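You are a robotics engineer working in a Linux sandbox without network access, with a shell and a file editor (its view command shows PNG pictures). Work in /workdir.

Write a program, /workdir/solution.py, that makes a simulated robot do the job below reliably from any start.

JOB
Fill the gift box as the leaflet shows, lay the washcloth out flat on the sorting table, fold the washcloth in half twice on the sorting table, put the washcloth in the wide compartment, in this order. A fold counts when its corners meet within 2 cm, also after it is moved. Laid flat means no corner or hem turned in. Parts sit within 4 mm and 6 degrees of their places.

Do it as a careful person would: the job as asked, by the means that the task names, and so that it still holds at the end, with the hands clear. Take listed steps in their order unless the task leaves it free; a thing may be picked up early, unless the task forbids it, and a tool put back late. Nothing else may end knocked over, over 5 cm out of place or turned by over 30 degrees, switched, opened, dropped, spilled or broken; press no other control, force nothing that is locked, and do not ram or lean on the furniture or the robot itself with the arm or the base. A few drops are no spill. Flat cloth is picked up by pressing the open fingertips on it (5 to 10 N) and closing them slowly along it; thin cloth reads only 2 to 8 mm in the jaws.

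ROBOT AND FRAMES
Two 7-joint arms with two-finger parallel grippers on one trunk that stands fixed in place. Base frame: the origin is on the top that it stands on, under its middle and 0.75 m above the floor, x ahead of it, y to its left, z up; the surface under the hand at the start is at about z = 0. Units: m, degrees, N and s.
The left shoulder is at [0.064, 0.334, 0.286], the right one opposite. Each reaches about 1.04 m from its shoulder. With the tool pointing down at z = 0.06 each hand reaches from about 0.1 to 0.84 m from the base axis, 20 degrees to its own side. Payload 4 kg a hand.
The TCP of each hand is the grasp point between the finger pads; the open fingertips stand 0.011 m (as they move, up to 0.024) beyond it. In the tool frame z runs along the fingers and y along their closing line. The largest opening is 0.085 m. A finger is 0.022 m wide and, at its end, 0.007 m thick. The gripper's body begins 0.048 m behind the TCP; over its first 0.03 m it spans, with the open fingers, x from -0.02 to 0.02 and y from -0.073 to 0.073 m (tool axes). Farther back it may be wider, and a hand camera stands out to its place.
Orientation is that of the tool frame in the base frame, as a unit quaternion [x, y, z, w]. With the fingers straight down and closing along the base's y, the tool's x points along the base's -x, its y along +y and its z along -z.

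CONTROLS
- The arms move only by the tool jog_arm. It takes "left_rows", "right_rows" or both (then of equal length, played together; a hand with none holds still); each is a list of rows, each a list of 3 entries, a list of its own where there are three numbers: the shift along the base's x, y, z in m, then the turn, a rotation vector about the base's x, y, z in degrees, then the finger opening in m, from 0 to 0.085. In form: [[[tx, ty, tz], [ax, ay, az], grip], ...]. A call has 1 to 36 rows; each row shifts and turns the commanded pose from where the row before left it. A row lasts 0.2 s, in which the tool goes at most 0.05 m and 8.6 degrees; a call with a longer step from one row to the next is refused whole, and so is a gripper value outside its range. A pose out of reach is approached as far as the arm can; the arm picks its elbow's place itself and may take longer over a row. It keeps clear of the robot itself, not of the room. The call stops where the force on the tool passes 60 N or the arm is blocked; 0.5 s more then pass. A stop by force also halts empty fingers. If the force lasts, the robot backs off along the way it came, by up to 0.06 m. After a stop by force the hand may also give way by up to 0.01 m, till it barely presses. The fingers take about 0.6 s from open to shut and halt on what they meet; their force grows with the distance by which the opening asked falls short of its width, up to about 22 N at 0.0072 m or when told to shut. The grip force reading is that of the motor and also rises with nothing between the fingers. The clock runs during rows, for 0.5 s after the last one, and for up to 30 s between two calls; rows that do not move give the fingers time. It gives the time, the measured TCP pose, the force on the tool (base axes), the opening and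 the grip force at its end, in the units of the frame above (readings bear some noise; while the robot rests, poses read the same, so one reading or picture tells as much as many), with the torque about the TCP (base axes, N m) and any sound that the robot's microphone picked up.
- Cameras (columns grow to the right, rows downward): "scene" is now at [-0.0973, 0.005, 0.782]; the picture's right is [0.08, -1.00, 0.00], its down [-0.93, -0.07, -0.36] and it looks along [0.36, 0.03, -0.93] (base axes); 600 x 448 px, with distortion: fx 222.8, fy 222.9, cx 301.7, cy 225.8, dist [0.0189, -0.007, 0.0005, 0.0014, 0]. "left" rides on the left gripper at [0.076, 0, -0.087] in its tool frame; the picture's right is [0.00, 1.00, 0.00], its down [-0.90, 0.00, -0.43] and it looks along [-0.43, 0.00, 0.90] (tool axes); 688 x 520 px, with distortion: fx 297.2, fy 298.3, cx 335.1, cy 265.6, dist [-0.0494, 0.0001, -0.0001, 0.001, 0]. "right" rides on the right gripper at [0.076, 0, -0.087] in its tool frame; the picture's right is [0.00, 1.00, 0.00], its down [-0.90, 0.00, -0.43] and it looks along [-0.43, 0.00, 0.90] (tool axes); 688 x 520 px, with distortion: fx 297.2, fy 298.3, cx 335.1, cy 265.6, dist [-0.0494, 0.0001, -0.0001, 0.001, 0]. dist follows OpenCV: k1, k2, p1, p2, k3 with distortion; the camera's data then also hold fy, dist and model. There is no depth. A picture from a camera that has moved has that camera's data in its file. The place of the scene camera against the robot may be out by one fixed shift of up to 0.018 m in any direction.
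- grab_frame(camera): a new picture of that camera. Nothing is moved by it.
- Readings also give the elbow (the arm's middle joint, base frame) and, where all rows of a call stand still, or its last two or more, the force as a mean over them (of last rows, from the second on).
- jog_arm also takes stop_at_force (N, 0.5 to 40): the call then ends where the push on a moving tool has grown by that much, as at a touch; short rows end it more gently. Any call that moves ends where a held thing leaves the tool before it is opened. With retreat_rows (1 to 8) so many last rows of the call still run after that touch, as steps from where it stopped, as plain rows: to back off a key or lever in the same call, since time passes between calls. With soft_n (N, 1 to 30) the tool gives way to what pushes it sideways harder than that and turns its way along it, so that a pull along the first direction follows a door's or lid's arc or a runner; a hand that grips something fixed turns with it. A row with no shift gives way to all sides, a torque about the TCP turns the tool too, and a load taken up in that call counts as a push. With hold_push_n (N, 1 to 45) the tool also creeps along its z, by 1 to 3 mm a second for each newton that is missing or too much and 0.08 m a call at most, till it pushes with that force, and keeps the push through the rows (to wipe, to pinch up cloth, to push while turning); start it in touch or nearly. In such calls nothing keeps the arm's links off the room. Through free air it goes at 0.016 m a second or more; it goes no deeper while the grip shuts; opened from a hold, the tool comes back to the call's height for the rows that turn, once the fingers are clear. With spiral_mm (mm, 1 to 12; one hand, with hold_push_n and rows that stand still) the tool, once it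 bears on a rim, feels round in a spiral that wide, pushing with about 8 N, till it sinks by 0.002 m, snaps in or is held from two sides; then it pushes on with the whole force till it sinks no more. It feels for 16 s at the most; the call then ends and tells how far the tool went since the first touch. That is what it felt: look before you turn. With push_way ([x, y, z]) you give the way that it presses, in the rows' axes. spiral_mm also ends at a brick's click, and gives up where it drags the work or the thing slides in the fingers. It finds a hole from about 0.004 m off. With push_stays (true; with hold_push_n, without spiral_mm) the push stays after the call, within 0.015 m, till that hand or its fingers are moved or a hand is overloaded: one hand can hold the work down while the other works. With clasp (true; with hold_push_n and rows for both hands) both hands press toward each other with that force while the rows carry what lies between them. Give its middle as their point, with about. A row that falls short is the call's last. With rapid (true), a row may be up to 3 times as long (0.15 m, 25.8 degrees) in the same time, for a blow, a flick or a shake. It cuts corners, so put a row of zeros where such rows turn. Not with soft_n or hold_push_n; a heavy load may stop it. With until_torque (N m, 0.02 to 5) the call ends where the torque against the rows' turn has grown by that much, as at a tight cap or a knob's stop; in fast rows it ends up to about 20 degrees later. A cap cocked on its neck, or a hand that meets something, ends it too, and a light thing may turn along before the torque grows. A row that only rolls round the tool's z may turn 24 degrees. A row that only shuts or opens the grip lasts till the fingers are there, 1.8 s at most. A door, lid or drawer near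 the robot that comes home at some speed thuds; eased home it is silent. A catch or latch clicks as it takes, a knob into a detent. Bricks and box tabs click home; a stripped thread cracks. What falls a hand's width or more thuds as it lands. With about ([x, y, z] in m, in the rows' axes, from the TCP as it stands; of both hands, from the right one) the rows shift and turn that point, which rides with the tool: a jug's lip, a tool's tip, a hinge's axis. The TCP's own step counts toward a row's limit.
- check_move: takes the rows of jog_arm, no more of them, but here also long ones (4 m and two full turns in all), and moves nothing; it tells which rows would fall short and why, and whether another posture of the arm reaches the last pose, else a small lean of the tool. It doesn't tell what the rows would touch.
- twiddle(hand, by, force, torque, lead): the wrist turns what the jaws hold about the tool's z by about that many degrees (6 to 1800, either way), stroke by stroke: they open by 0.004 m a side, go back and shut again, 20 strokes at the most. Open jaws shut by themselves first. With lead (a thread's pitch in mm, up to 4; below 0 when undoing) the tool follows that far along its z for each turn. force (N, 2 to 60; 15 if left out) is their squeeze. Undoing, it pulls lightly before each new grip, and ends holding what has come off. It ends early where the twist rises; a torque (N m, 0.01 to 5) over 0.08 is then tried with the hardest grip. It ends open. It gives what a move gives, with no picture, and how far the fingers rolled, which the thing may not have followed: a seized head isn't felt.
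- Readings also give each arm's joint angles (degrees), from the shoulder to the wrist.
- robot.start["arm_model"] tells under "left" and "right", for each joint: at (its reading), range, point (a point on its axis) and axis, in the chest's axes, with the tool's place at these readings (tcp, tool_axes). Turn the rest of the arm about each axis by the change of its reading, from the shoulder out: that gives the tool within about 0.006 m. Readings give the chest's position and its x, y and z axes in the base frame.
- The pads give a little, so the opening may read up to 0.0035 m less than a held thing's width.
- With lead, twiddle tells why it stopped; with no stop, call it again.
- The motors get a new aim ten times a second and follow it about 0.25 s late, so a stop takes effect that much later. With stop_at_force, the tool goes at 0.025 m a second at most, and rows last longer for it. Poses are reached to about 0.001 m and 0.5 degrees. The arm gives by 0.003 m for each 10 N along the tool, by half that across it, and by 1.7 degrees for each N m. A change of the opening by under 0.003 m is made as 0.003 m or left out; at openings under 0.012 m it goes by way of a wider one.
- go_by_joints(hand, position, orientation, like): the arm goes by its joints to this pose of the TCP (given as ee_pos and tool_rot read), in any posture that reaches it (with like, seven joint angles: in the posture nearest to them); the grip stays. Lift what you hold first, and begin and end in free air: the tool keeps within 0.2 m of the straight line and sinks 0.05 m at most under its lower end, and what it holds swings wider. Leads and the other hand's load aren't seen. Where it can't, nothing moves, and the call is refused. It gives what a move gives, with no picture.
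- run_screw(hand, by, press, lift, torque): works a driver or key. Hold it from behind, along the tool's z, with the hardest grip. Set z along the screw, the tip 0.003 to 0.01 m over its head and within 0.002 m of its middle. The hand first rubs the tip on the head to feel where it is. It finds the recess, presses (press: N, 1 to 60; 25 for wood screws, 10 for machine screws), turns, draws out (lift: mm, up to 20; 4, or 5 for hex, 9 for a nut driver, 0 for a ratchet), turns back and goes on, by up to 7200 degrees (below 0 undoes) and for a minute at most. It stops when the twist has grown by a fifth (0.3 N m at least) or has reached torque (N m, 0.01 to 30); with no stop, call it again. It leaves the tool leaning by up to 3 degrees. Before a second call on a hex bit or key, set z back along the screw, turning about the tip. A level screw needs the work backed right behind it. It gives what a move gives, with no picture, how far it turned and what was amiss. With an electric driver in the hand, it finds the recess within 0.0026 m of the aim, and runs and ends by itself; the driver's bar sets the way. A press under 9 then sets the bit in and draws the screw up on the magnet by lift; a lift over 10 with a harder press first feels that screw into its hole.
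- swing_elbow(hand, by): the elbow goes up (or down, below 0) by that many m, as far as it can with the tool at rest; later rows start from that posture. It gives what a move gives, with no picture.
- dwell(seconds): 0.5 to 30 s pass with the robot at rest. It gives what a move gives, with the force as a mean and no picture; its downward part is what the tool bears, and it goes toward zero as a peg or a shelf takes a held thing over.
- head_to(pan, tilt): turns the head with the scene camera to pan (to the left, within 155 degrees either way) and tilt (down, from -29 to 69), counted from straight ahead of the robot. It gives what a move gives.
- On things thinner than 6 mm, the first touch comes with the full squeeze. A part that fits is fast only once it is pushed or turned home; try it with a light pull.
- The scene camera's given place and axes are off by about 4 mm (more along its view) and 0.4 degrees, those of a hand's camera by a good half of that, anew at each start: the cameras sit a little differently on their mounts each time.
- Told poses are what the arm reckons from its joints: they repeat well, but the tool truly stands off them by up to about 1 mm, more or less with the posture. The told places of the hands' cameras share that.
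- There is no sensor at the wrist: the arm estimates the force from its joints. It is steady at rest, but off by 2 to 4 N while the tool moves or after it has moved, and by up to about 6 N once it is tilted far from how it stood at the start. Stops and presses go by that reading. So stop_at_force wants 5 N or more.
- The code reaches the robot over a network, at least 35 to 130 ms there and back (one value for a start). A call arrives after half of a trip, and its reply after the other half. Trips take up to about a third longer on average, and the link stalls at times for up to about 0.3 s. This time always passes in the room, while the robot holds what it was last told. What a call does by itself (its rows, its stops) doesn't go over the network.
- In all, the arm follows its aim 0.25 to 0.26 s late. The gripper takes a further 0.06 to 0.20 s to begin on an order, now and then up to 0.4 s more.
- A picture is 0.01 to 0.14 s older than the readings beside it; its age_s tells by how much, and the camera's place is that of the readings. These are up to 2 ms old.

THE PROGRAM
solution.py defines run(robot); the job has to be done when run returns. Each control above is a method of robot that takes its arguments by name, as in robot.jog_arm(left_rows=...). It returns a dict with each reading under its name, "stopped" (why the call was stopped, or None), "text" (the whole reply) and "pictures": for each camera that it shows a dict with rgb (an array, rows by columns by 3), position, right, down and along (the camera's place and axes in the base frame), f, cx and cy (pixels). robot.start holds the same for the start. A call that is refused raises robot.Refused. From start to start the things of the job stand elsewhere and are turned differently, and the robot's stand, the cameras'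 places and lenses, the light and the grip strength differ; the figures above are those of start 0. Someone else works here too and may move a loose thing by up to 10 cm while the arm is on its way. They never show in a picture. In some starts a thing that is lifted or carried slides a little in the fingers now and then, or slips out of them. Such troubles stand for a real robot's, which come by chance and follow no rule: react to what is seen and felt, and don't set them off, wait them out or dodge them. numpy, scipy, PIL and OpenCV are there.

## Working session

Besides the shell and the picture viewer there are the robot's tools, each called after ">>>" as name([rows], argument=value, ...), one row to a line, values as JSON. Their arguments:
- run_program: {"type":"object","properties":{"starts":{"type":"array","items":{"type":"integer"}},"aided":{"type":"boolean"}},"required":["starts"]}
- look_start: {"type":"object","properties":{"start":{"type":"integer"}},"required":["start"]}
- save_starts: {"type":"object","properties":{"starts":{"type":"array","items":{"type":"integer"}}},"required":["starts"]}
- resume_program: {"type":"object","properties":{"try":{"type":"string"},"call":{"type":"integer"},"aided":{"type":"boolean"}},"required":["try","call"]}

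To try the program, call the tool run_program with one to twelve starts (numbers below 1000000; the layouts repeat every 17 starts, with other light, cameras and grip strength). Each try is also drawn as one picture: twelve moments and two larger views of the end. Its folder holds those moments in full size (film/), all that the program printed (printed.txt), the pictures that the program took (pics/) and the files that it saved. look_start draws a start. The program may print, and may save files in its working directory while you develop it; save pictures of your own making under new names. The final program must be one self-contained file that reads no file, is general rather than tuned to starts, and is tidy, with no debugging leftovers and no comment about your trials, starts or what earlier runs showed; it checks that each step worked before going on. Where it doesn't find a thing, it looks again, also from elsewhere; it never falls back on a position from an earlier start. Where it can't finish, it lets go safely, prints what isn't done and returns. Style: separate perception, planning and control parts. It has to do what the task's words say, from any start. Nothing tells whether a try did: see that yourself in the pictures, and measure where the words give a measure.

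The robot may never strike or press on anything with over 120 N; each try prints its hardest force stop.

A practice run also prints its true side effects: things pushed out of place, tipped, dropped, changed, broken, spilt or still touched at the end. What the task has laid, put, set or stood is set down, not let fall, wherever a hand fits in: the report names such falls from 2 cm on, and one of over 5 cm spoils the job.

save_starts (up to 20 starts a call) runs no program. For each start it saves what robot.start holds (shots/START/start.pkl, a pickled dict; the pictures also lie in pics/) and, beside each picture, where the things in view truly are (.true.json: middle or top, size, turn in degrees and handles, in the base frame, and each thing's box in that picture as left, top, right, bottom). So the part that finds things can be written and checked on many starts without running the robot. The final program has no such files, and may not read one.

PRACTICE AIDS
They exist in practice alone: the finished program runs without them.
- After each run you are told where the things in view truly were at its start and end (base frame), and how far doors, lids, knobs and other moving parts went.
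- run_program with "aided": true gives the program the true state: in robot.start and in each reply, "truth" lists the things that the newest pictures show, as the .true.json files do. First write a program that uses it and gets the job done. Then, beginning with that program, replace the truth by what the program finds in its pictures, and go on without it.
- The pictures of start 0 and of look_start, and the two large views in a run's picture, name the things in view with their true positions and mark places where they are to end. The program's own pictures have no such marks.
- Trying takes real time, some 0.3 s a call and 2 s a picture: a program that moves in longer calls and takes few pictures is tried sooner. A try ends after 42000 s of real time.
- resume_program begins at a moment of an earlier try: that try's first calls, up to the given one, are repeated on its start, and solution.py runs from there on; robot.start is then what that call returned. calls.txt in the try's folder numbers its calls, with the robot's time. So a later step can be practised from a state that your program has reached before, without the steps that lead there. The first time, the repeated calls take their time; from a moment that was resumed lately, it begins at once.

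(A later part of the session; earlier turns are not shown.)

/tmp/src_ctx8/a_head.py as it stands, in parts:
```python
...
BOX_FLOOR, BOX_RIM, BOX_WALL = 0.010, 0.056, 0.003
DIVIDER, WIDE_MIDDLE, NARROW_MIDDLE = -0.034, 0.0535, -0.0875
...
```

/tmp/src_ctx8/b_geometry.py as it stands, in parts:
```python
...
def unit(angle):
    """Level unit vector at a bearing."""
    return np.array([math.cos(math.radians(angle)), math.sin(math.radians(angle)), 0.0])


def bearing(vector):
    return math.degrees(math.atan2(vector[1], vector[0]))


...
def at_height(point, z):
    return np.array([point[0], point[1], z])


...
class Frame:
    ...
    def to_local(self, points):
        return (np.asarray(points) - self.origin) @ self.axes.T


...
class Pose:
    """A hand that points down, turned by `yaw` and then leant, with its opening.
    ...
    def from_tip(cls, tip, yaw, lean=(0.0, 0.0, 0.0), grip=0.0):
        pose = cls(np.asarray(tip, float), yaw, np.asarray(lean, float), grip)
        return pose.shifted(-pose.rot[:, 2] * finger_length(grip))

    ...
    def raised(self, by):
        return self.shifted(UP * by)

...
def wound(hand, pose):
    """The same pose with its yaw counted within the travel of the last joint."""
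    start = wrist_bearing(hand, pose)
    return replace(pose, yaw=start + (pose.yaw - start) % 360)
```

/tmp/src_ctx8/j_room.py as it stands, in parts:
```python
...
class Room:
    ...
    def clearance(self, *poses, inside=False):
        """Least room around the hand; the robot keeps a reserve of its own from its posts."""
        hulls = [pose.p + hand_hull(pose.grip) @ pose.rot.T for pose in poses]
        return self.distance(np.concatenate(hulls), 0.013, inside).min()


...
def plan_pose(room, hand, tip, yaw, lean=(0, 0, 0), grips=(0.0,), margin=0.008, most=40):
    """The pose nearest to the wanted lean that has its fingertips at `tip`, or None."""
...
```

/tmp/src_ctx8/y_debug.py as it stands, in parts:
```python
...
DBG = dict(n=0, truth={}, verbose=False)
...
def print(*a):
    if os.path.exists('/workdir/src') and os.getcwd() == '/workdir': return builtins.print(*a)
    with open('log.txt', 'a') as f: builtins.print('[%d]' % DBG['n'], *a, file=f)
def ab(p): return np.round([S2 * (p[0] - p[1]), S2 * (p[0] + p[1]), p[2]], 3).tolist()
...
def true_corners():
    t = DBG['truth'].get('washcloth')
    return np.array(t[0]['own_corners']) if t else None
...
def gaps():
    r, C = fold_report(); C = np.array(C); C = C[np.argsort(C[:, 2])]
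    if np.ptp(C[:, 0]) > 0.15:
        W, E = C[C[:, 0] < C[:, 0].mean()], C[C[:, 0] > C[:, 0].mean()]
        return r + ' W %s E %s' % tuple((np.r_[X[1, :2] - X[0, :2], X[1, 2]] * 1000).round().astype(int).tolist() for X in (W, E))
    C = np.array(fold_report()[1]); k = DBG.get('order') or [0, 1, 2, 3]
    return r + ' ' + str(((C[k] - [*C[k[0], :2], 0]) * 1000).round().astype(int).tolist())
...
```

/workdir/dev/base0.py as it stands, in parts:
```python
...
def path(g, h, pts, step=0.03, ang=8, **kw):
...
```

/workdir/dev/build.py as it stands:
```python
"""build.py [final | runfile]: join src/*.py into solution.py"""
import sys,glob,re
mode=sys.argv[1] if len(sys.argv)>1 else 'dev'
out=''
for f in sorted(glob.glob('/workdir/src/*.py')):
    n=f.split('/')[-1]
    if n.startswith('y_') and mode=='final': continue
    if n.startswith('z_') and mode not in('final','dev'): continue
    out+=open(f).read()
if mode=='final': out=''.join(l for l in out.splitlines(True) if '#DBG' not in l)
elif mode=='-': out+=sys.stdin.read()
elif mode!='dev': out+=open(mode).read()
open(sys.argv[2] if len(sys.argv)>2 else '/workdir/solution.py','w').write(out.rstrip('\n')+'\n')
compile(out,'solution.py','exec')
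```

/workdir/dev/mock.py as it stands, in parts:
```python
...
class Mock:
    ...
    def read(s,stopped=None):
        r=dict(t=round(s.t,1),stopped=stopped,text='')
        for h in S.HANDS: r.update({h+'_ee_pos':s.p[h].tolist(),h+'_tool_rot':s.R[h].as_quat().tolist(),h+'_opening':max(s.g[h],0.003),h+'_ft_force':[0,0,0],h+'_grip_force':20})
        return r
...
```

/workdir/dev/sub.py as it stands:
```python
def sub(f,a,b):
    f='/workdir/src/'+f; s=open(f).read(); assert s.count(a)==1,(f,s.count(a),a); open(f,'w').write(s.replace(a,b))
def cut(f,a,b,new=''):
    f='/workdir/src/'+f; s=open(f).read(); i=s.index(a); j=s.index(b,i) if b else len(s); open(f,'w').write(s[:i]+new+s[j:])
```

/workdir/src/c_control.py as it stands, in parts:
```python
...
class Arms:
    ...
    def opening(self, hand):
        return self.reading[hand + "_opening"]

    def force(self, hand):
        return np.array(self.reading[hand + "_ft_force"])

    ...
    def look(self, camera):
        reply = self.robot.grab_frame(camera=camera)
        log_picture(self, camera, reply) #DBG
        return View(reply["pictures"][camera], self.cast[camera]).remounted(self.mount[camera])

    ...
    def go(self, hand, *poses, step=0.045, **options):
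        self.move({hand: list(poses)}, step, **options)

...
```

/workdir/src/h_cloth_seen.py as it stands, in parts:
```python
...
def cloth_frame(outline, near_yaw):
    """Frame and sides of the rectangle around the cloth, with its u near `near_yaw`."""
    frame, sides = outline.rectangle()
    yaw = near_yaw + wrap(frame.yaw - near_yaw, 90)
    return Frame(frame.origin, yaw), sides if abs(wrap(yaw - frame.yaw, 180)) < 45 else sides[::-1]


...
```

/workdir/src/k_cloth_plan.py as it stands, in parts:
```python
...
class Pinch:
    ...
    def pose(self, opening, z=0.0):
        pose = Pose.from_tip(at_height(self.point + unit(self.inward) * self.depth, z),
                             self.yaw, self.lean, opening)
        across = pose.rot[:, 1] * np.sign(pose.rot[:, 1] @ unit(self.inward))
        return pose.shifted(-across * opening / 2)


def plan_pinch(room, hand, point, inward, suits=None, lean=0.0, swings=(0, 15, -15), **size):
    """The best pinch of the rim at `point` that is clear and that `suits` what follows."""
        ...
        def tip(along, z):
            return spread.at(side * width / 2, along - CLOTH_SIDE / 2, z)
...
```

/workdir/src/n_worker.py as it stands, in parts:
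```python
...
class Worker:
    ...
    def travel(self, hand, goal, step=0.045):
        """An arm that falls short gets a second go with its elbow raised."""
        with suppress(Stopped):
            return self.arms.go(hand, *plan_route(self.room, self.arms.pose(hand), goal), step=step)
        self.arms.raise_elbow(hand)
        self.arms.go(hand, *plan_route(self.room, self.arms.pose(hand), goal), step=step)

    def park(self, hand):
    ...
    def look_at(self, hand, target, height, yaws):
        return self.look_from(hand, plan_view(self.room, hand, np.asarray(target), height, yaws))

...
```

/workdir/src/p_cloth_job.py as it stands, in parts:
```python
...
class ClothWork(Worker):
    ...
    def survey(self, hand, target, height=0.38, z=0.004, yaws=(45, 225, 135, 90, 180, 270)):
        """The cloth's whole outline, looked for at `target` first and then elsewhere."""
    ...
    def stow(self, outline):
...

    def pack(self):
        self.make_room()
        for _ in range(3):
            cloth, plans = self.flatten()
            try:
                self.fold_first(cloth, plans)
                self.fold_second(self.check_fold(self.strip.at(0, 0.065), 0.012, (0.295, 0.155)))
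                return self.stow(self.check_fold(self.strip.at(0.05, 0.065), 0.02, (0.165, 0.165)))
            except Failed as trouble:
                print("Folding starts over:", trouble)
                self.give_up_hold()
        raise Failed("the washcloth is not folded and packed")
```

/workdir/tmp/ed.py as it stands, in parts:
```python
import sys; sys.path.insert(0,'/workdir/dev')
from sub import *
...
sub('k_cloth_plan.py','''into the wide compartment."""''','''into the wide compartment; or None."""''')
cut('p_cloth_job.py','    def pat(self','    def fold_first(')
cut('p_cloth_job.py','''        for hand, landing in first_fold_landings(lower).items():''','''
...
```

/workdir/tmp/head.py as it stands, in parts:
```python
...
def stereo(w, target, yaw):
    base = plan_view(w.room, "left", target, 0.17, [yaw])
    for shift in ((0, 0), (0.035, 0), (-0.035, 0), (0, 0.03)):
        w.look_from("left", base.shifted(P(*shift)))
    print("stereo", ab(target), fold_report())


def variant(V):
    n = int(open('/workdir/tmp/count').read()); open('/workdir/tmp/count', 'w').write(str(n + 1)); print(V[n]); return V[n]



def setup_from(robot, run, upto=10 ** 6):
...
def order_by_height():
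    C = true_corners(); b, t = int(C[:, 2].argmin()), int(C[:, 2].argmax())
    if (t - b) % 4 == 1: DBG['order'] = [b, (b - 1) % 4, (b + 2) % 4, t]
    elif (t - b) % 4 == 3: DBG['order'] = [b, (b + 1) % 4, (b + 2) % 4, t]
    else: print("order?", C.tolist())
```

>>> resume_program(try="065_start125", call=111, aided=true)

```text
start 125: the program ran to its end; ended at 240 s after 17 calls; force stops 0; side effects: none; picture: runs/067_start125/film.png
truly, at the start (base frame, m): long strip middle [0.566, -0.481, 0.028], turned -45.0 degrees; short strip middle [0.495, -0.551, 0.028], turned -45.0 degrees; short strip middle [0.531, -0.516, 0.028], turned -45.0 degrees; pink jar middle [0.453, -0.597, 0.04], turned -7.0 degrees; yellow jar middle [0.468, -0.716, 0.04], turned 130.0 degrees; green jar middle [0.4, -0.544, 0.04], turned -32.0 degrees; purple jar middle [0.347, -0.598, 0.04], turned -107.0 degrees; orange jar middle [0.507, -0.65, 0.04], turned 18.0 degrees; blue jar middle [0.4, -0.651, 0.04], turned -82.0 degrees; washcloth middle [0.132, -0.18, 0.022], its own corners [[0.159, -0.218, 0.003], [0.134, -0.101, 0.007], [0.063, -0.196, 0.032], [0.135, -0.285, 0.003]], 27% lying open; sorting table top [0.362, -0.189, 0.0], turned -45.0 degrees; wide compartment top [0.365, -0.381, 0.01], turned -45.0 degrees; gift leaflet middle [0.423, -0.079, 0.133], turned -38.0 degrees; gift board middle [0.407, -0.498, 0.01], turned -45.0 degrees; gift box middle [0.328, -0.419, 0.031], turned -45.0 degrees
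truly, at the end (base frame, m): long strip middle [0.566, -0.481, 0.028], turned -45.0 degrees; short strip middle [0.496, -0.552, 0.028], turned -45.0 degrees; short strip middle [0.531, -0.516, 0.028], turned -45.0 degrees; pink jar middle [0.454, -0.598, 0.04], turned -8.0 degrees; yellow jar middle [0.468, -0.717, 0.04], turned 130.0 degrees; green jar middle [0.401, -0.545, 0.04], turned -33.0 degrees; purple jar middle [0.347, -0.598, 0.04], turned -108.0 degrees; orange jar middle [0.507, -0.651, 0.04], turned 17.0 degrees; blue jar middle [0.4, -0.651, 0.04], turned -83.0 degrees; washcloth middle [0.361, -0.381, 0.022], its own corners [[0.266, -0.369, 0.022], [0.264, -0.377, 0.013], [0.287, -0.391, 0.04], [0.276, -0.376, 0.024]], 27% lying open; sorting table top [0.362, -0.189, 0.0], turned -45.0 degrees; wide compartment top [0.367, -0.383, 0.01], turned -45.0 degrees; gift box middle [0.329, -0.42, 0.031], turned -45.0 degrees; gift board middle [0.407, -0.499, 0.01], turned -45.0 degrees; gift leaflet middle [0.443, -0.062, 0.133], turned -42.0 degrees
truly, parts that move: left drawer of the table slides from 0 (shut) to 310 (open) mm: 0 at the start, 0 to 0 on the way, 0 at the end
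```

>>> resume_program(try="065_start130", call=175, aided=true)

```text
start 130: the program ran to its end; ended at 356 s after 17 calls; force stops 0; side effects: none; picture: runs/068_start130/film.png
truly, at the start (base frame, m): long strip middle [0.566, -0.481, 0.028], turned -45.0 degrees; short strip middle [0.495, -0.551, 0.028], turned -45.0 degrees; short strip middle [0.531, -0.516, 0.028], turned -45.0 degrees; pink jar middle [0.453, -0.597, 0.04], turned -7.0 degrees; yellow jar middle [0.453, -0.704, 0.04], turned -57.0 degrees; green jar middle [0.4, -0.544, 0.04], turned -32.0 degrees; purple jar middle [0.347, -0.598, 0.04], turned -107.0 degrees; orange jar middle [0.525, -0.655, 0.04], turned -140.0 degrees; blue jar middle [0.4, -0.651, 0.04], turned -82.0 degrees; washcloth middle [0.112, -0.118, 0.021], its own corners [[0.148, -0.15, 0.003], [0.105, -0.043, 0.007], [0.041, -0.136, 0.032], [0.122, -0.224, 0.003]], 28% lying open; sorting table top [0.362, -0.189, 0.0], turned -45.0 degrees; wide compartment top [0.365, -0.381, 0.01], turned -45.0 degrees; gift leaflet middle [0.394, -0.023, 0.133], turned -41.0 degrees; gift board middle [0.407, -0.498, 0.01], turned -45.0 degrees; gift box middle [0.328, -0.419, 0.031], turned -45.0 degrees; teal t-shirt middle [0.607, -0.788, 0.037], its own corners (two of the hem, then the upper outer ends) [[0.662, -0.845, 0.002], [0.603, -0.801, 0.001], [0.638, -0.688, 0.001], [0.586, -0.885, 0.001]], the middle of its top edge [0.557, -0.72, 0.005], 19% lying open
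truly, at the end (base frame, m): long strip middle [0.567, -0.482, 0.028], turned -45.0 degrees; short strip middle [0.496, -0.552, 0.028], turned -45.0 degrees; short strip middle [0.531, -0.517, 0.028], turned -45.0 degrees; pink jar middle [0.454, -0.598, 0.04], turned -8.0 degrees; green jar middle [0.401, -0.545, 0.04], turned -33.0 degrees; purple jar middle [0.347, -0.599, 0.04], turned -108.0 degrees; orange jar middle [0.525, -0.655, 0.04], turned -140.0 degrees; washcloth middle [0.374, -0.389, 0.023], its own corners [[0.286, -0.391, 0.018], [0.292, -0.391, 0.013], [0.288, -0.392, 0.038], [0.279, -0.373, 0.022]], 27% lying open; sorting table top [0.362, -0.189, 0.0], turned -45.0 degrees; wide compartment top [0.368, -0.383, 0.01], turned -45.0 degrees; gift box middle [0.33, -0.421, 0.031], turned -45.0 degrees; gift board middle [0.408, -0.499, 0.01], turned -45.0 degrees; gift leaflet middle [0.395, -0.023, 0.133], turned -41.0 degrees
```

>>> resume_program(try="065_start130", call=175, aided=true)

```text
start 130: the program ran to its end; ended at 356 s after 17 calls; force stops 0; side effects: none; picture: runs/069_start130/film.png
truly, at the start (base frame, m): long strip middle [0.566, -0.481, 0.028], turned -45.0 degrees; short strip middle [0.495, -0.551, 0.028], turned -45.0 degrees; short strip middle [0.531, -0.516, 0.028], turned -45.0 degrees; pink jar middle [0.453, -0.597, 0.04], turned -7.0 degrees; yellow jar middle [0.453, -0.704, 0.04], turned -57.0 degrees; green jar middle [0.4, -0.544, 0.04], turned -32.0 degrees; purple jar middle [0.347, -0.598, 0.04], turned -107.0 degrees; orange jar middle [0.525, -0.655, 0.04], turned -140.0 degrees; blue jar middle [0.4, -0.651, 0.04], turned -82.0 degrees; washcloth middle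 [0.112, -0.118, 0.021], its own corners [[0.148, -0.15, 0.003], [0.105, -0.043, 0.007], [0.041, -0.136, 0.032], [0.122, -0.224, 0.003]], 28% lying open; sorting table top [0.362, -0.189, 0.0], turned -45.0 degrees; wide compartment top [0.365, -0.381, 0.01], turned -45.0 degrees; gift leaflet middle [0.394, -0.023, 0.133], turned -41.0 degrees; gift board middle [0.407, -0.498, 0.01], turned -45.0 degrees; gift box middle [0.328, -0.419, 0.031], turned -45.0 degrees; teal t-shirt middle [0.607, -0.788, 0.037], its own corners (two of the hem, then the upper outer ends) [[0.662, -0.845, 0.002], [0.603, -0.801, 0.001], [0.638, -0.688, 0.001], [0.586, -0.885, 0.001]], the middle of its top edge [0.557, -0.72, 0.005], 19% lying open
truly, at the end (base frame, m): long strip middle [0.568, -0.483, 0.028], turned -45.0 degrees; short strip middle [0.497, -0.553, 0.028], turned -45.0 degrees; short strip middle [0.532, -0.518, 0.028], turned -45.0 degrees; pink jar middle [0.455, -0.599, 0.04], turned -8.0 degrees; green jar middle [0.402, -0.546, 0.04], turned -33.0 degrees; purple jar middle [0.348, -0.6, 0.04], turned -108.0 degrees; orange jar middle [0.527, -0.657, 0.04], turned -140.0 degrees; washcloth middle [0.371, -0.391, 0.023], its own corners [[0.285, -0.397, 0.018], [0.289, -0.395, 0.013], [0.287, -0.4, 0.038], [0.279, -0.387, 0.021]], 26% lying open; sorting table top [0.362, -0.189, 0.0], turned -45.0 degrees; wide compartment top [0.369, -0.385, 0.01], turned -45.0 degrees; gift box middle [0.331, -0.422, 0.031], turned -45.0 degrees; gift board middle [0.409, -0.5, 0.01], turned -45.0 degrees; gift leaflet middle [0.395, -0.023, 0.133], turned -41.0 degrees
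truly, parts that move: left drawer of the table slides from 0 (shut) to 310 (open) mm: 0 at the start, 0 to 0 on the way, 0 at the end
```

```bash
cd /workdir; for r in runs/06[6-9]_start*; do grep -v -E "  strip|unwind|->|elbow" $r/log.txt | sed -E 's/ +/ /g' | cut -c1-160; done
```

```text
[0] {'run': '065_start125'}
[1] table gap3d 0.030 xy 0.014 top 0.038 [[0, 0, 3], [-10, 5, 7], [-11, 4, 13], [0, 13, 30]]
[2] pinched right z 0.0100 op 0.0095 gf 37.5 lean [-11. 10. 0.] c2:100mm
[3] pinched [[0, 0, 3], [-9, 5, 8], [-10, 4, 13], [2, 15, 31]] z 0.0102 op 0.0095
[4] up [[0, 0, 46], [-19, -10, 55], [-29, -1, 68], [-51, -5, 93]] z 0.1682 op 0.0088
[4] yaw 227 room [0.013, 0.008, 0.004] -0.001
[5] down [[0, 0, 13], [-5, 0, 21], [1, 11, 25], [18, 15, 40]] z 0.0224 op 0.0092
[6] STOWED gap3d 0.035 xy 0.027 top 0.042 [[0, 0, 13], [-4, 0, 20], [3, 11, 25], [20, 12, 39]] [-0.068, -0.024, 0.013]
[0] {'run': '065_start125', 'aside': -0.03}
[1] table gap3d 0.030 xy 0.014 top 0.038 [[0, 0, 3], [-10, 5, 7], [-11, 4, 13], [0, 13, 30]]
[2] pinched right z 0.0109 op 0.0095 gf 36.6 lean [-14. 7. 0.] c2:85mm
[3] pinched [[0, 0, 3], [-9, 6, 12], [0, 0, 11], [17, 3, 31]] z 0.0114 op 0.0095
[4] up [[0, 0, 47], [-15, -2, 54], [-18, 4, 71], [-44, 2, 103]] z 0.1678 op 0.0092
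[4] yaw 227 room [0.013, 0.008, 0.004] -0.001
[5] down [[0, 0, 13], [-6, 7, 23], [6, 9, 25], [27, 8, 41]] z 0.0222 op 0.0095
[6] STOWED gap3d 0.038 xy 0.030 top 0.045 [[0, 0, 13], [-4, 7, 22], [8, 9, 24], [26, 6, 40]] [-0.075, -0.016, 0.013]
[0] {'run': '065_start130'}
[1] table gap3d 0.025 xy 0.011 top 0.039 [[0, 0, 3], [-1, -5, 8], [-8, -1, 8], [2, 3, 28]]
[2] pinched right z 0.0101 op 0.0137 gf 40.8 lean [-12. 9. 0.] c2:100mm
[3] pinched [[0, 0, 3], [-2, -6, 7], [-9, -2, 8], [2, 2, 29]] z 0.0108 op 0.0137
[4] up [[0, 0, 61], [-26, -13, 69], [-34, -12, 72], [-56, -17, 97]] z 0.1679 op 0.0132
[4] yaw 232 room [0.013, 0.008, 0.004] -0.001
[5] down [[0, 0, 13], [-4, -4, 18], [-27, 9, 21], [-8, 2, 39]] z 0.0222 op 0.0137
[6] STOWED gap3d 0.027 xy 0.022 top 0.045 [[0, 0, 13], [-4, -4, 18], [-22, 4, 22], [-2, -4, 38]] [-0.045, -0.006, 0.013]
[0] {'run': '065_start130', 'aside': -0.03}
[1] table gap3d 0.025 xy 0.011 top 0.039 [[0, 0, 3], [-1, -5, 8], [-8, -1, 8], [2, 3, 28]]
[2] pinched right z 0.0110 op 0.0127 gf 41.4 lean [-15. 5. 0.] c2:85mm
[3] pinched [[0, 0, 3], [0, -5, 8], [-7, 0, 8], [5, 2, 28]] z 0.0112 op 0.0127
[4] up [[0, 0, 71], [-19, -7, 77], [-26, -5, 80], [-44, -10, 104]] z 0.1691 op 0.0124
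[4] yaw 232 room [0.013, 0.008, 0.004] -0.001
[5] down [[0, 0, 13], [-1, -6, 18], [-12, -4, 20], [4, -7, 39]] z 0.0210 op 0.0120
[6] STOWED gap3d 0.026 xy 0.016 top 0.047 [[0, 0, 13], [-2, -4, 18], [-13, -1, 21], [2, -5, 38]] [-0.045, -0.011, 0.013]
```

```bash
cd /workdir && cat > tmp/r8.py <<'EOF'

def cycle(w, V):
    arms, room = w.arms, w.room
    o = w.survey("left", w.strip.at(0.05, 0.065), 0.26, 0.015)
    if 'order' not in DBG: order_by_height()
    pad, sides = cloth_frame(o, w.strip.yaw); hand = "left"
    def rep(t): arms.look(hand); print(t, gaps().split("top")[1][6:], "z %.4f op %.4f" % (arms.pose(hand).tip[2], arms.opening(hand)))
    print("table", gaps().split("xy")[1])
    su, sv = V["at"]; inward = pad.yaw + bearing((-su, -sv)); point = pad.at(su * sides[0] / 2, sv * sides[1] / 2) + unit(pad.yaw + 90) * V.get("aside", 0)
    L = (0.187 if su and sv else 0.137) - V["d"]
    pinch = plan_pinch(room, hand, point, inward, None, V["lean"], (0,), depth=V["d"], opening=V["d"] + V.get("gap", 0.012), height=0.05)
    pinch = w.pinch(hand, pinch, corner=False); rep("pinched")
    start = arms.pose(hand).tip
    def at(along, z): return plan_pose(room, hand, at_height(start, z) + unit(inward) * along, pinch.yaw, pinch.lean, margin=0.004)
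    arms.go(hand, at(0.005, 0.05), at(0.04, 0.11), at(0.1, L + 0.05)); rep("up")
    c = V.get("pull", 0.015)
    arms.go(hand, at(L + c - 0.01, L + 0.05), at(L + c - 0.015, L + 0.02), *[at(L + c - (L + c * t / 90) * math.sin(math.radians(t)), start[2] + L * math.cos(math.radians(t))) for t in (15, 30, 45, 60, 75, 90)], step=0.015)
    rep("down")
    ps = [pinch.pose(o, start[2] + 0.002 + 0.1 * o) for o in (0.02, 0.03, 0.04, 0.04)]
    arms.go(hand, *ps, ps[-1].raised(0.03), ps[-1].raised(0.09))

def run(robot):
    run, Vs = variant(eval(open('/workdir/tmp/jobs').read()))
    arms, room, w = setup_from(robot, run)
    try:
        w.park("right")
        for V in Vs: cycle(w, V)
        w.survey("left", w.strip.at(0.05, 0.065), 0.26, 0.015); print("table", gaps().split("xy")[1])
    except Exception:
        import traceback; print('CRASH', traceback.format_exc()[-300:])
EOF
echo 0 > tmp/count; echo '[(r, [dict(at=a, d=0.045, lean=10)] * 2) for r in ("065_start130", "065_start125") for a in ((-1, -1), (1, 1))]' > tmp/jobs
cat tmp/head.py tmp/r8.py | python3 dev/build.py -
```

```text
(no output)
```

>>> resume_program(try="065_start130", call=175, aided=true)

```text
start 130: the program ran to its end; ended at 364 s after 28 calls; force stops 0; side effects: none; picture: runs/070_start130/film.png
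truly, at the start (base frame, m): long strip middle [0.566, -0.481, 0.028], turned -45.0 degrees; short strip middle [0.495, -0.551, 0.028], turned -45.0 degrees; short strip middle [0.531, -0.516, 0.028], turned -45.0 degrees; pink jar middle [0.453, -0.597, 0.04], turned -7.0 degrees; yellow jar middle [0.453, -0.704, 0.04], turned -57.0 degrees; green jar middle [0.4, -0.544, 0.04], turned -32.0 degrees; purple jar middle [0.347, -0.598, 0.04], turned -107.0 degrees; orange jar middle [0.525, -0.655, 0.04], turned -140.0 degrees; blue jar middle [0.4, -0.651, 0.04], turned -82.0 degrees; washcloth middle [0.112, -0.118, 0.021], its own corners [[0.148, -0.15, 0.003], [0.105, -0.043, 0.007], [0.041, -0.136, 0.032], [0.122, -0.224, 0.003]], 28% lying open; sorting table top [0.362, -0.189, 0.0], turned -45.0 degrees; wide compartment top [0.365, -0.381, 0.01], turned -45.0 degrees; gift leaflet middle [0.394, -0.023, 0.133], turned -41.0 degrees; gift board middle [0.407, -0.498, 0.01], turned -45.0 degrees; gift box middle [0.328, -0.419, 0.031], turned -45.0 degrees; teal t-shirt middle [0.607, -0.788, 0.037], its own corners (two of the hem, then the upper outer ends) [[0.662, -0.845, 0.002], [0.603, -0.801, 0.001], [0.638, -0.688, 0.001], [0.586, -0.885, 0.001]], the middle of its top edge [0.557, -0.72, 0.005], 19% lying open
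truly, at the end (base frame, m): long strip middle [0.566, -0.481, 0.028], turned -45.0 degrees; short strip middle [0.495, -0.551, 0.028], turned -45.0 degrees; short strip middle [0.531, -0.516, 0.028], turned -45.0 degrees; pink jar middle [0.453, -0.597, 0.04], turned -7.0 degrees; yellow jar middle [0.453, -0.704, 0.04], turned -57.0 degrees; green jar middle [0.4, -0.544, 0.04], turned -32.0 degrees; purple jar middle [0.347, -0.598, 0.04], turned -107.0 degrees; orange jar middle [0.525, -0.655, 0.04], turned -140.0 degrees; blue jar middle [0.4, -0.651, 0.04], turned -82.0 degrees; washcloth middle [0.228, -0.163, 0.012], its own corners [[0.139, -0.164, 0.007], [0.182, -0.235, 0.011], [0.138, -0.166, 0.03], [0.13, -0.161, 0.01]], 31% lying open; sorting table top [0.362, -0.189, 0.0], turned -45.0 degrees; wide compartment top [0.365, -0.381, 0.01], turned -45.0 degrees; gift leaflet middle [0.395, -0.023, 0.133], turned -41.0 degrees; gift box middle [0.328, -0.419, 0.031], turned -45.0 degrees; left drawer of the table middle [0.027, -0.1, -0.095], slid to 0.0 (shut 0.0, open 0.31); gift board middle [0.407, -0.498, 0.01], turned -45.0 degrees
truly, parts that move: left drawer of the table slides from 0 (shut) to 310 (open) mm: 0 at the start, 0 to 0 on the way, 0 at the end
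```

>>> resume_program(try="065_start130", call=175, aided=true)

```text
start 130: the program ran to its end; ended at 382 s after 28 calls; force stops 0; side effects: none; picture: runs/071_start130/film.png
truly, at the start (base frame, m): long strip middle [0.566, -0.481, 0.028], turned -45.0 degrees; short strip middle [0.495, -0.551, 0.028], turned -45.0 degrees; short strip middle [0.531, -0.516, 0.028], turned -45.0 degrees; pink jar middle [0.453, -0.597, 0.04], turned -7.0 degrees; yellow jar middle [0.453, -0.704, 0.04], turned -57.0 degrees; green jar middle [0.4, -0.544, 0.04], turned -32.0 degrees; purple jar middle [0.347, -0.598, 0.04], turned -107.0 degrees; orange jar middle [0.525, -0.655, 0.04], turned -140.0 degrees; blue jar middle [0.4, -0.651, 0.04], turned -82.0 degrees; washcloth middle [0.112, -0.118, 0.021], its own corners [[0.148, -0.15, 0.003], [0.105, -0.043, 0.007], [0.041, -0.136, 0.032], [0.122, -0.224, 0.003]], 28% lying open; sorting table top [0.362, -0.189, 0.0], turned -45.0 degrees; wide compartment top [0.365, -0.381, 0.01], turned -45.0 degrees; gift leaflet middle [0.394, -0.023, 0.133], turned -41.0 degrees; gift board middle [0.407, -0.498, 0.01], turned -45.0 degrees; gift box middle [0.328, -0.419, 0.031], turned -45.0 degrees; teal t-shirt middle [0.607, -0.788, 0.037], its own corners (two of the hem, then the upper outer ends) [[0.662, -0.845, 0.002], [0.603, -0.801, 0.001], [0.638, -0.688, 0.001], [0.586, -0.885, 0.001]], the middle of its top edge [0.557, -0.72, 0.005], 19% lying open
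truly, at the end (base frame, m): long strip middle [0.566, -0.481, 0.028], turned -45.0 degrees; short strip middle [0.495, -0.551, 0.028], turned -45.0 degrees; short strip middle [0.531, -0.516, 0.028], turned -45.0 degrees; pink jar middle [0.453, -0.597, 0.04], turned -7.0 degrees; yellow jar middle [0.453, -0.704, 0.04], turned -57.0 degrees; green jar middle [0.4, -0.544, 0.04], turned -32.0 degrees; purple jar middle [0.347, -0.598, 0.04], turned -107.0 degrees; orange jar middle [0.525, -0.655, 0.04], turned -140.0 degrees; blue jar middle [0.4, -0.651, 0.04], turned -82.0 degrees; washcloth middle [0.24, -0.153, 0.013], its own corners [[0.15, -0.168, 0.003], [0.164, -0.184, 0.003], [0.166, -0.181, 0.029], [0.147, -0.155, 0.003]], 28% lying open; sorting table top [0.362, -0.189, 0.0], turned -45.0 degrees; wide compartment top [0.365, -0.381, 0.01], turned -45.0 degrees; gift leaflet middle [0.395, -0.023, 0.133], turned -41.0 degrees; gift box middle [0.328, -0.419, 0.031], turned -45.0 degrees; left drawer of the table middle [0.027, -0.1, -0.095], slid to 0.0 (shut 0.0, open 0.31); gift board middle [0.407, -0.498, 0.01], turned -45.0 degrees
truly, parts that move: left drawer of the table slides from 0 (shut) to 310 (open) mm: 0 at the start, 0 to 0 on the way, 0 at the end; right drawer of the table slides from 0 (shut) to 310 (open) mm: 0 at the start, 0 to 0 on the way, 0 at the end
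```

>>> resume_program(try="065_start125", call=111, aided=true)

```text
start 125: the program ran to its end; ended at 250 s after 28 calls; force stops 0; side effects: none; picture: runs/072_start125/film.png
truly, at the start (base frame, m): long strip middle [0.566, -0.481, 0.028], turned -45.0 degrees; short strip middle [0.495, -0.551, 0.028], turned -45.0 degrees; short strip middle [0.531, -0.516, 0.028], turned -45.0 degrees; pink jar middle [0.453, -0.597, 0.04], turned -7.0 degrees; yellow jar middle [0.468, -0.716, 0.04], turned 130.0 degrees; green jar middle [0.4, -0.544, 0.04], turned -32.0 degrees; purple jar middle [0.347, -0.598, 0.04], turned -107.0 degrees; orange jar middle [0.507, -0.65, 0.04], turned 18.0 degrees; blue jar middle [0.4, -0.651, 0.04], turned -82.0 degrees; washcloth middle [0.132, -0.18, 0.022], its own corners [[0.159, -0.218, 0.003], [0.134, -0.101, 0.007], [0.063, -0.196, 0.032], [0.135, -0.285, 0.003]], 27% lying open; sorting table top [0.362, -0.189, 0.0], turned -45.0 degrees; wide compartment top [0.365, -0.381, 0.01], turned -45.0 degrees; gift leaflet middle [0.423, -0.079, 0.133], turned -38.0 degrees; gift board middle [0.407, -0.498, 0.01], turned -45.0 degrees; gift box middle [0.328, -0.419, 0.031], turned -45.0 degrees
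truly, at the end (base frame, m): long strip middle [0.566, -0.481, 0.028], turned -45.0 degrees; short strip middle [0.495, -0.551, 0.028], turned -45.0 degrees; short strip middle [0.531, -0.516, 0.028], turned -45.0 degrees; pink jar middle [0.453, -0.597, 0.04], turned -7.0 degrees; yellow jar middle [0.468, -0.716, 0.04], turned 130.0 degrees; green jar middle [0.4, -0.544, 0.04], turned -32.0 degrees; purple jar middle [0.347, -0.598, 0.04], turned -107.0 degrees; orange jar middle [0.507, -0.65, 0.04], turned 18.0 degrees; blue jar middle [0.4, -0.651, 0.04], turned -82.0 degrees; washcloth middle [0.215, -0.143, 0.012], its own corners [[0.12, -0.137, 0.005], [0.159, -0.215, 0.009], [0.131, -0.14, 0.026], [0.12, -0.137, 0.011]], 31% lying open; sorting table top [0.362, -0.189, 0.0], turned -45.0 degrees; wide compartment top [0.365, -0.381, 0.01], turned -45.0 degrees; gift leaflet middle [0.443, -0.062, 0.133], turned -42.0 degrees; gift box middle [0.328, -0.419, 0.031], turned -45.0 degrees; left drawer of the table middle [0.027, -0.1, -0.095], slid to 0.0 (shut 0.0, open 0.31); gift board middle [0.407, -0.498, 0.01], turned -45.0 degrees
truly, parts that move: left drawer of the table slides from 0 (shut) to 310 (open) mm: 0 at the start, 0 to 0 on the way, 0 at the end
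```

>>> resume_program(try="065_start125", call=111, aided=true)

```text
start 125: the program ran to its end; ended at 245 s after 17 calls; force stops 0; side effects: none; picture: runs/073_start125/film.png
truly, at the start (base frame, m): long strip middle [0.566, -0.481, 0.028], turned -45.0 degrees; short strip middle [0.495, -0.551, 0.028], turned -45.0 degrees; short strip middle [0.531, -0.516, 0.028], turned -45.0 degrees; pink jar middle [0.453, -0.597, 0.04], turned -7.0 degrees; yellow jar middle [0.468, -0.716, 0.04], turned 130.0 degrees; green jar middle [0.4, -0.544, 0.04], turned -32.0 degrees; purple jar middle [0.347, -0.598, 0.04], turned -107.0 degrees; orange jar middle [0.507, -0.65, 0.04], turned 18.0 degrees; blue jar middle [0.4, -0.651, 0.04], turned -82.0 degrees; washcloth middle [0.132, -0.18, 0.022], its own corners [[0.159, -0.218, 0.003], [0.134, -0.101, 0.007], [0.063, -0.196, 0.032], [0.135, -0.285, 0.003]], 27% lying open; sorting table top [0.362, -0.189, 0.0], turned -45.0 degrees; wide compartment top [0.365, -0.381, 0.01], turned -45.0 degrees; gift leaflet middle [0.423, -0.079, 0.133], turned -38.0 degrees; gift board middle [0.407, -0.498, 0.01], turned -45.0 degrees; gift box middle [0.328, -0.419, 0.031], turned -45.0 degrees
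truly, at the end (base frame, m): long strip middle [0.566, -0.481, 0.028], turned -45.0 degrees; short strip middle [0.495, -0.551, 0.028], turned -45.0 degrees; short strip middle [0.531, -0.516, 0.028], turned -45.0 degrees; pink jar middle [0.453, -0.597, 0.04], turned -7.0 degrees; yellow jar middle [0.468, -0.716, 0.04], turned 130.0 degrees; green jar middle [0.4, -0.544, 0.04], turned -32.0 degrees; purple jar middle [0.347, -0.598, 0.04], turned -107.0 degrees; orange jar middle [0.507, -0.65, 0.04], turned 18.0 degrees; blue jar middle [0.4, -0.651, 0.04], turned -82.0 degrees; washcloth middle [0.226, -0.146, 0.014], its own corners [[0.139, -0.165, 0.004], [0.222, -0.177, 0.003], [0.145, -0.158, 0.027], [0.135, -0.143, 0.003]], 29% lying open; wide compartment top [0.365, -0.381, 0.01], turned -45.0 degrees; gift leaflet middle [0.443, -0.062, 0.133], turned -42.0 degrees; gift box middle [0.328, -0.419, 0.031], turned -45.0 degrees; left drawer of the table middle [0.027, -0.1, -0.095], slid to 0.0 (shut 0.0, open 0.31); gift board middle [0.407, -0.498, 0.01], turned -45.0 degrees; teal t-shirt middle [0.607, -0.788, 0.037], its own corners (two of the hem, then the upper outer ends) [[0.662, -0.845, 0.002], [0.603, -0.801, 0.001], [0.638, -0.688, 0.001], [0.586, -0.885, 0.001]], the middle of its top edge [0.557, -0.72, 0.005], 19% lying open
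truly, parts that move: left drawer of the table slides from 0 (shut) to 310 (open) mm: 0 at the start, 0 to 0 on the way, 0 at the end
```

```bash
cd /workdir; for r in runs/07[0-3]_start*; do grep -v -E "  strip|unwind|->|elbow|  pinched" $r/log.txt | sed -E 's/ +/ /g' | cut -c1-130; done
```

```text
[0] ('065_start130', [{'at': (-1, -1), 'd': 0.045, 'lean': 10}, {'at': (-1, -1), 'd': 0.045, 'lean': 10}])
[1] table 0.011 top 0.039 [[0, 0, 3], [-1, -5, 8], [-8, -1, 8], [2, 3, 28]]
[3] pinched [[0, 0, 8], [3, -1, 17], [-4, 4, 17], [-1, 5, 30]] z 0.0104 op 0.0084
[4] up [[0, 0, 186], [3, -1, 195], [-3, 3, 195], [-1, 4, 209]] z 0.1886 op 0.0079
[5] down [[0, 0, 9], [-11, 28, 18], [-17, 33, 19], [-15, 33, 32]] z 0.0122 op 0.0079
[6] table 0.039 top 0.034 [[0, 0, 10], [-33, 10, 9], [-37, 12, 13], [-25, 15, 34]]
[8] pinched [[0, 0, 8], [-15, 29, 11], [-19, 32, 14], [-12, 26, 29]] z 0.0105 op 0.0060
[9] up [[0, 0, 10], [29, 107, 189], [25, 110, 192], [32, 104, 207]] z 0.1883 op 0.0060
[10] down [[0, 0, 11], [-69, 32, 12], [-73, 34, 15], [-66, 29, 29]] z 0.0112 op 0.0060
[11] table 0.090 top 0.032 [[0, 0, 11], [-81, 19, 7], [-89, 15, 10], [-80, 17, 30]]
[0] ('065_start130', [{'at': (1, 1), 'd': 0.045, 'lean': 10}, {'at': (1, 1), 'd': 0.045, 'lean': 10}])
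[1] table 0.011 top 0.039 [[0, 0, 3], [-1, -5, 8], [-8, -1, 8], [2, 3, 28]]
[3] pinched [[0, 0, 3], [0, -5, 8], [-8, 0, 8], [3, 2, 28]] z 0.0095 op 0.0079
[4] up [[0, 0, 29], [-20, -4, 30], [-40, 1, 31], [-36, -21, 53]] z 0.1873 op 0.0079
[5] down [[0, 0, 3], [-17, -2, 3], [-31, 5, 4], [-7, 3, 29]] z 0.0131 op 0.0079
[6] table 0.031 top 0.034 [[0, 0, 3], [-17, -4, 3], [-31, 3, 4], [-7, 1, 29]]
[8] pinched [[0, 0, 3], [-17, -4, 3], [-32, 3, 4], [-7, 1, 29]] z 0.0101 op 0.0072
[9] up [[0, 0, 19], [-18, 5, 18], [-38, 5, 24], [-26, -26, 41]] z 0.1878 op 0.0067
[10] down [[0, 0, 3], [-21, 3, 3], [-32, 10, 3], [-1, 5, 29]] z 0.0138 op 0.0065
[11] table 0.033 top 0.035 [[0, 0, 3], [-21, 1, 3], [-32, 8, 3], [-1, 3, 29]]
[0] ('065_start125', [{'at': (-1, -1), 'd': 0.045, 'lean': 10}, {'at': (-1, -1), 'd': 0.045, 'lean': 10}])
[1] table 0.014 top 0.038 [[0, 0, 3], [-10, 5, 7], [-11, 4, 13], [0, 13, 30]]
[3] pinched [[0, 0, 10], [-9, 6, 21], [-9, 5, 25], [-5, 8, 30]] z 0.0092 op 0.0082
[4] up [[0, 0, 189], [-9, 6, 199], [-9, 5, 204], [-6, 7, 208]] z 0.1876 op 0.0082
[5] down [[0, 0, 12], [-9, 6, 22], [-9, 5, 27], [-6, 8, 32]] z 0.0112 op 0.0082
[6] table 0.019 top 0.037 [[0, 0, 5], [-15, 10, 13], [-16, 10, 19], [-4, 17, 35]]
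[8] pinched [[0, 0, 8], [4, 31, 17], [4, 30, 22], [8, 30, 31]] z 0.0104 op 0.0082
[9] up [[0, 0, 3], [34, 113, 195], [33, 113, 200], [38, 113, 209]] z 0.1883 op 0.0082
[10] down [[0, 0, 8], [-62, 49, 17], [-62, 48, 22], [-58, 48, 31]] z 0.0105 op 0.0082
[11] table 0.087 top 0.030 [[0, 0, 9], [-82, 28, 5], [-82, 28, 11], [-72, 34, 26]]
[0] ('065_start125', [{'at': (1, 1), 'd': 0.045, 'lean': 10}, {'at': (1, 1), 'd': 0.045, 'lean': 10}])
[1] table 0.014 top 0.038 [[0, 0, 3], [-10, 5, 7], [-11, 4, 13], [0, 13, 30]]
[3] pinched [[0, 0, 3], [-9, 5, 7], [-11, 4, 13], [-1, 14, 30]] z 0.0090 op 0.0085
[4] up [[0, 0, 27], [-26, 9, 21], [-44, 14, 25], [-48, -7, 47]] z 0.1876 op 0.0082
[5] down [[0, 0, 3], [-67, -49, 4], [-84, -33, 3], [-68, -40, 27]] z 0.0127 op 0.0082
[6] table 0.093 top 0.036 [[0, 0, 3], [-67, -50, 4], [-85, -38, 3], [-68, -41, 27]]
[7] CRASH V)
 ~~~~~^^^^^^
 File "solution.py", line 2304, in cycle
 pinch = w.pinch(hand, pinch, corner=False); rep("pinched")
 File "solution.py", line 1869, in pinch
 raise Failed("the cloth is no longer where it was seen")
<run_path>.Failed: the cloth is no longer where it was seen
```

```bash
cd /workdir && cat > tmp/r9.py <<'EOF'

def tuck(w, V):
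    arms, room, box = w.arms, w.room, w.room.box
    for over in V["overs"]:
        arms.look("right"); C = box.to_local(true_corners()); m = C.mean(0)
        goal = np.array([-0.086 - over, -0.0325 - over, 0])
        def at(p, z): return wound("right", Pose.from_tip(box.at(p[0] + V["inset"], p[1] + V["inset"], BOX_FLOOR + z), box.yaw + V["yaw"], grip=V["grip"]))
        print("room", round(room.clearance(at(goal, V["z"]), inside=True), 3), "from", np.round(m, 3))
        w.travel("right", at(m, 0.06)); arms.go("right", at(m, V["z"]), step=0.012); F = arms.force("right")
        arms.go("right", at(goal, V["z"]), at(goal, V["z"]), step=0.006); arms.look("right")
        print("pushed", over, gaps().split("xy")[1], F, arms.force("right"))
        arms.go("right", at(goal, 0.03), at(goal, 0.09), step=0.012)
        w.look_at("right", box.at(0, WIDE_MIDDLE), 0.25, (45, 135, 225))
        print("free", gaps().split("xy")[1], np.round(box.to_local(true_corners()[DBG["order"][0]]), 3).tolist(), ab(DBG["truth"]["gift box"][0]["centre"]))

def run(robot):
    run, V = variant(eval(open('/workdir/tmp/jobs').read()))
    arms, room, w = setup_from(robot, run)
    try:
        w.park("right"); o = w.survey("left", w.strip.at(0.05, 0.065), 0.26, 0.02); order_by_height()
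        w.stow(o); tuck(w, V)
    except Exception:
        import traceback; print('CRASH', traceback.format_exc()[-300:])
EOF
python3 - <<'EOF'
import sys; sys.path.insert(0,'/workdir/dev')
from sub import *
cut('p_cloth_job.py','        for shift in ((0, 0), (0.035, 0)','\n    def pack(')
EOF
echo 0 > tmp/count; echo '[(r, dict(overs=(0, 0.008, 0.016), inset=0.05, yaw=135, grip=0.03, z=0.013)) for r in ("065_start130", "065_start125")]' > tmp/jobs
cat tmp/head.py tmp/r9.py | python3 dev/build.py -
```

```text
(no output)
```

>>> resume_program(try="065_start130", call=175, aided=true)

```text
start 130: the program ran to its end; ended at 382 s after 38 calls; force stops 0; side effects: none; picture: runs/074_start130/film.png
truly, at the start (base frame, m): long strip middle [0.566, -0.481, 0.028], turned -45.0 degrees; short strip middle [0.495, -0.551, 0.028], turned -45.0 degrees; short strip middle [0.531, -0.516, 0.028], turned -45.0 degrees; pink jar middle [0.453, -0.597, 0.04], turned -7.0 degrees; yellow jar middle [0.453, -0.704, 0.04], turned -57.0 degrees; green jar middle [0.4, -0.544, 0.04], turned -32.0 degrees; purple jar middle [0.347, -0.598, 0.04], turned -107.0 degrees; orange jar middle [0.525, -0.655, 0.04], turned -140.0 degrees; blue jar middle [0.4, -0.651, 0.04], turned -82.0 degrees; washcloth middle [0.112, -0.118, 0.021], its own corners [[0.148, -0.15, 0.003], [0.105, -0.043, 0.007], [0.041, -0.136, 0.032], [0.122, -0.224, 0.003]], 28% lying open; sorting table top [0.362, -0.189, 0.0], turned -45.0 degrees; wide compartment top [0.365, -0.381, 0.01], turned -45.0 degrees; gift leaflet middle [0.394, -0.023, 0.133], turned -41.0 degrees; gift board middle [0.407, -0.498, 0.01], turned -45.0 degrees; gift box middle [0.328, -0.419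, 0.031], turned -45.0 degrees; teal t-shirt middle [0.607, -0.788, 0.037], its own corners (two of the hem, then the upper outer ends) [[0.662, -0.845, 0.002], [0.603, -0.801, 0.001], [0.638, -0.688, 0.001], [0.586, -0.885, 0.001]], the middle of its top edge [0.557, -0.72, 0.005], 19% lying open
truly, at the end (base frame, m): long strip middle [0.566, -0.481, 0.028], turned -45.0 degrees; short strip middle [0.495, -0.551, 0.028], turned -45.0 degrees; short strip middle [0.53, -0.516, 0.028], turned -45.0 degrees; pink jar middle [0.453, -0.597, 0.04], turned -7.0 degrees; green jar middle [0.4, -0.544, 0.04], turned -32.0 degrees; orange jar middle [0.525, -0.655, 0.04], turned -140.0 degrees; washcloth middle [0.317, -0.378, 0.028], its own corners [[0.252, -0.389, 0.017], [0.249, -0.385, 0.012], [0.258, -0.394, 0.063], [0.255, -0.371, 0.013]], 19% lying open; sorting table top [0.362, -0.189, 0.0], turned -45.0 degrees; wide compartment top [0.363, -0.381, 0.01], turned -45.0 degrees; gift box middle [0.325, -0.419, 0.031], turned -45.0 degrees; gift board middle [0.407, -0.498, 0.01], turned -45.0 degrees; gift leaflet middle [0.395, -0.023, 0.133], turned -41.0 degrees
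truly, parts that move: left drawer of the table slides from 0 (shut) to 310 (open) mm: 0 at the start, 0 to 0 on the way, 0 at the end
```

>>> resume_program(try="065_start125", call=111, aided=true)

```text
start 125: the program ran to its end; ended at 267 s after 38 calls; force stops 0; side effects: none; picture: runs/075_start125/film.png
truly, at the start (base frame, m): long strip middle [0.566, -0.481, 0.028], turned -45.0 degrees; short strip middle [0.495, -0.551, 0.028], turned -45.0 degrees; short strip middle [0.531, -0.516, 0.028], turned -45.0 degrees; pink jar middle [0.453, -0.597, 0.04], turned -7.0 degrees; yellow jar middle [0.468, -0.716, 0.04], turned 130.0 degrees; green jar middle [0.4, -0.544, 0.04], turned -32.0 degrees; purple jar middle [0.347, -0.598, 0.04], turned -107.0 degrees; orange jar middle [0.507, -0.65, 0.04], turned 18.0 degrees; blue jar middle [0.4, -0.651, 0.04], turned -82.0 degrees; washcloth middle [0.132, -0.18, 0.022], its own corners [[0.159, -0.218, 0.003], [0.134, -0.101, 0.007], [0.063, -0.196, 0.032], [0.135, -0.285, 0.003]], 27% lying open; sorting table top [0.362, -0.189, 0.0], turned -45.0 degrees; wide compartment top [0.365, -0.381, 0.01], turned -45.0 degrees; gift leaflet middle [0.423, -0.079, 0.133], turned -38.0 degrees; gift board middle [0.407, -0.498, 0.01], turned -45.0 degrees; gift box middle [0.328, -0.419, 0.031], turned -45.0 degrees
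truly, at the end (base frame, m): long strip middle [0.566, -0.481, 0.028], turned -45.0 degrees; short strip middle [0.495, -0.551, 0.028], turned -45.0 degrees; short strip middle [0.53, -0.516, 0.028], turned -45.0 degrees; pink jar middle [0.453, -0.597, 0.04], turned -7.0 degrees; yellow jar middle [0.468, -0.716, 0.04], turned 130.0 degrees; green jar middle [0.4, -0.544, 0.04], turned -32.0 degrees; purple jar middle [0.347, -0.598, 0.04], turned -107.0 degrees; orange jar middle [0.506, -0.65, 0.04], turned 18.0 degrees; blue jar middle [0.4, -0.651, 0.04], turned -82.0 degrees; washcloth middle [0.319, -0.379, 0.025], its own corners [[0.252, -0.375, 0.018], [0.249, -0.378, 0.012], [0.265, -0.402, 0.06], [0.247, -0.382, 0.019]], 20% lying open; sorting table top [0.362, -0.189, 0.0], turned -45.0 degrees; wide compartment top [0.363, -0.381, 0.01], turned -45.0 degrees; gift box middle [0.325, -0.419, 0.031], turned -45.0 degrees; gift board middle [0.407, -0.498, 0.01], turned -45.0 degrees; gift leaflet middle [0.443, -0.062, 0.133], turned -42.0 degrees
truly, parts that move: left drawer of the table slides from 0 (shut) to 310 (open) mm: 0 at the start, 0 to 0 on the way, 0 at the end
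```

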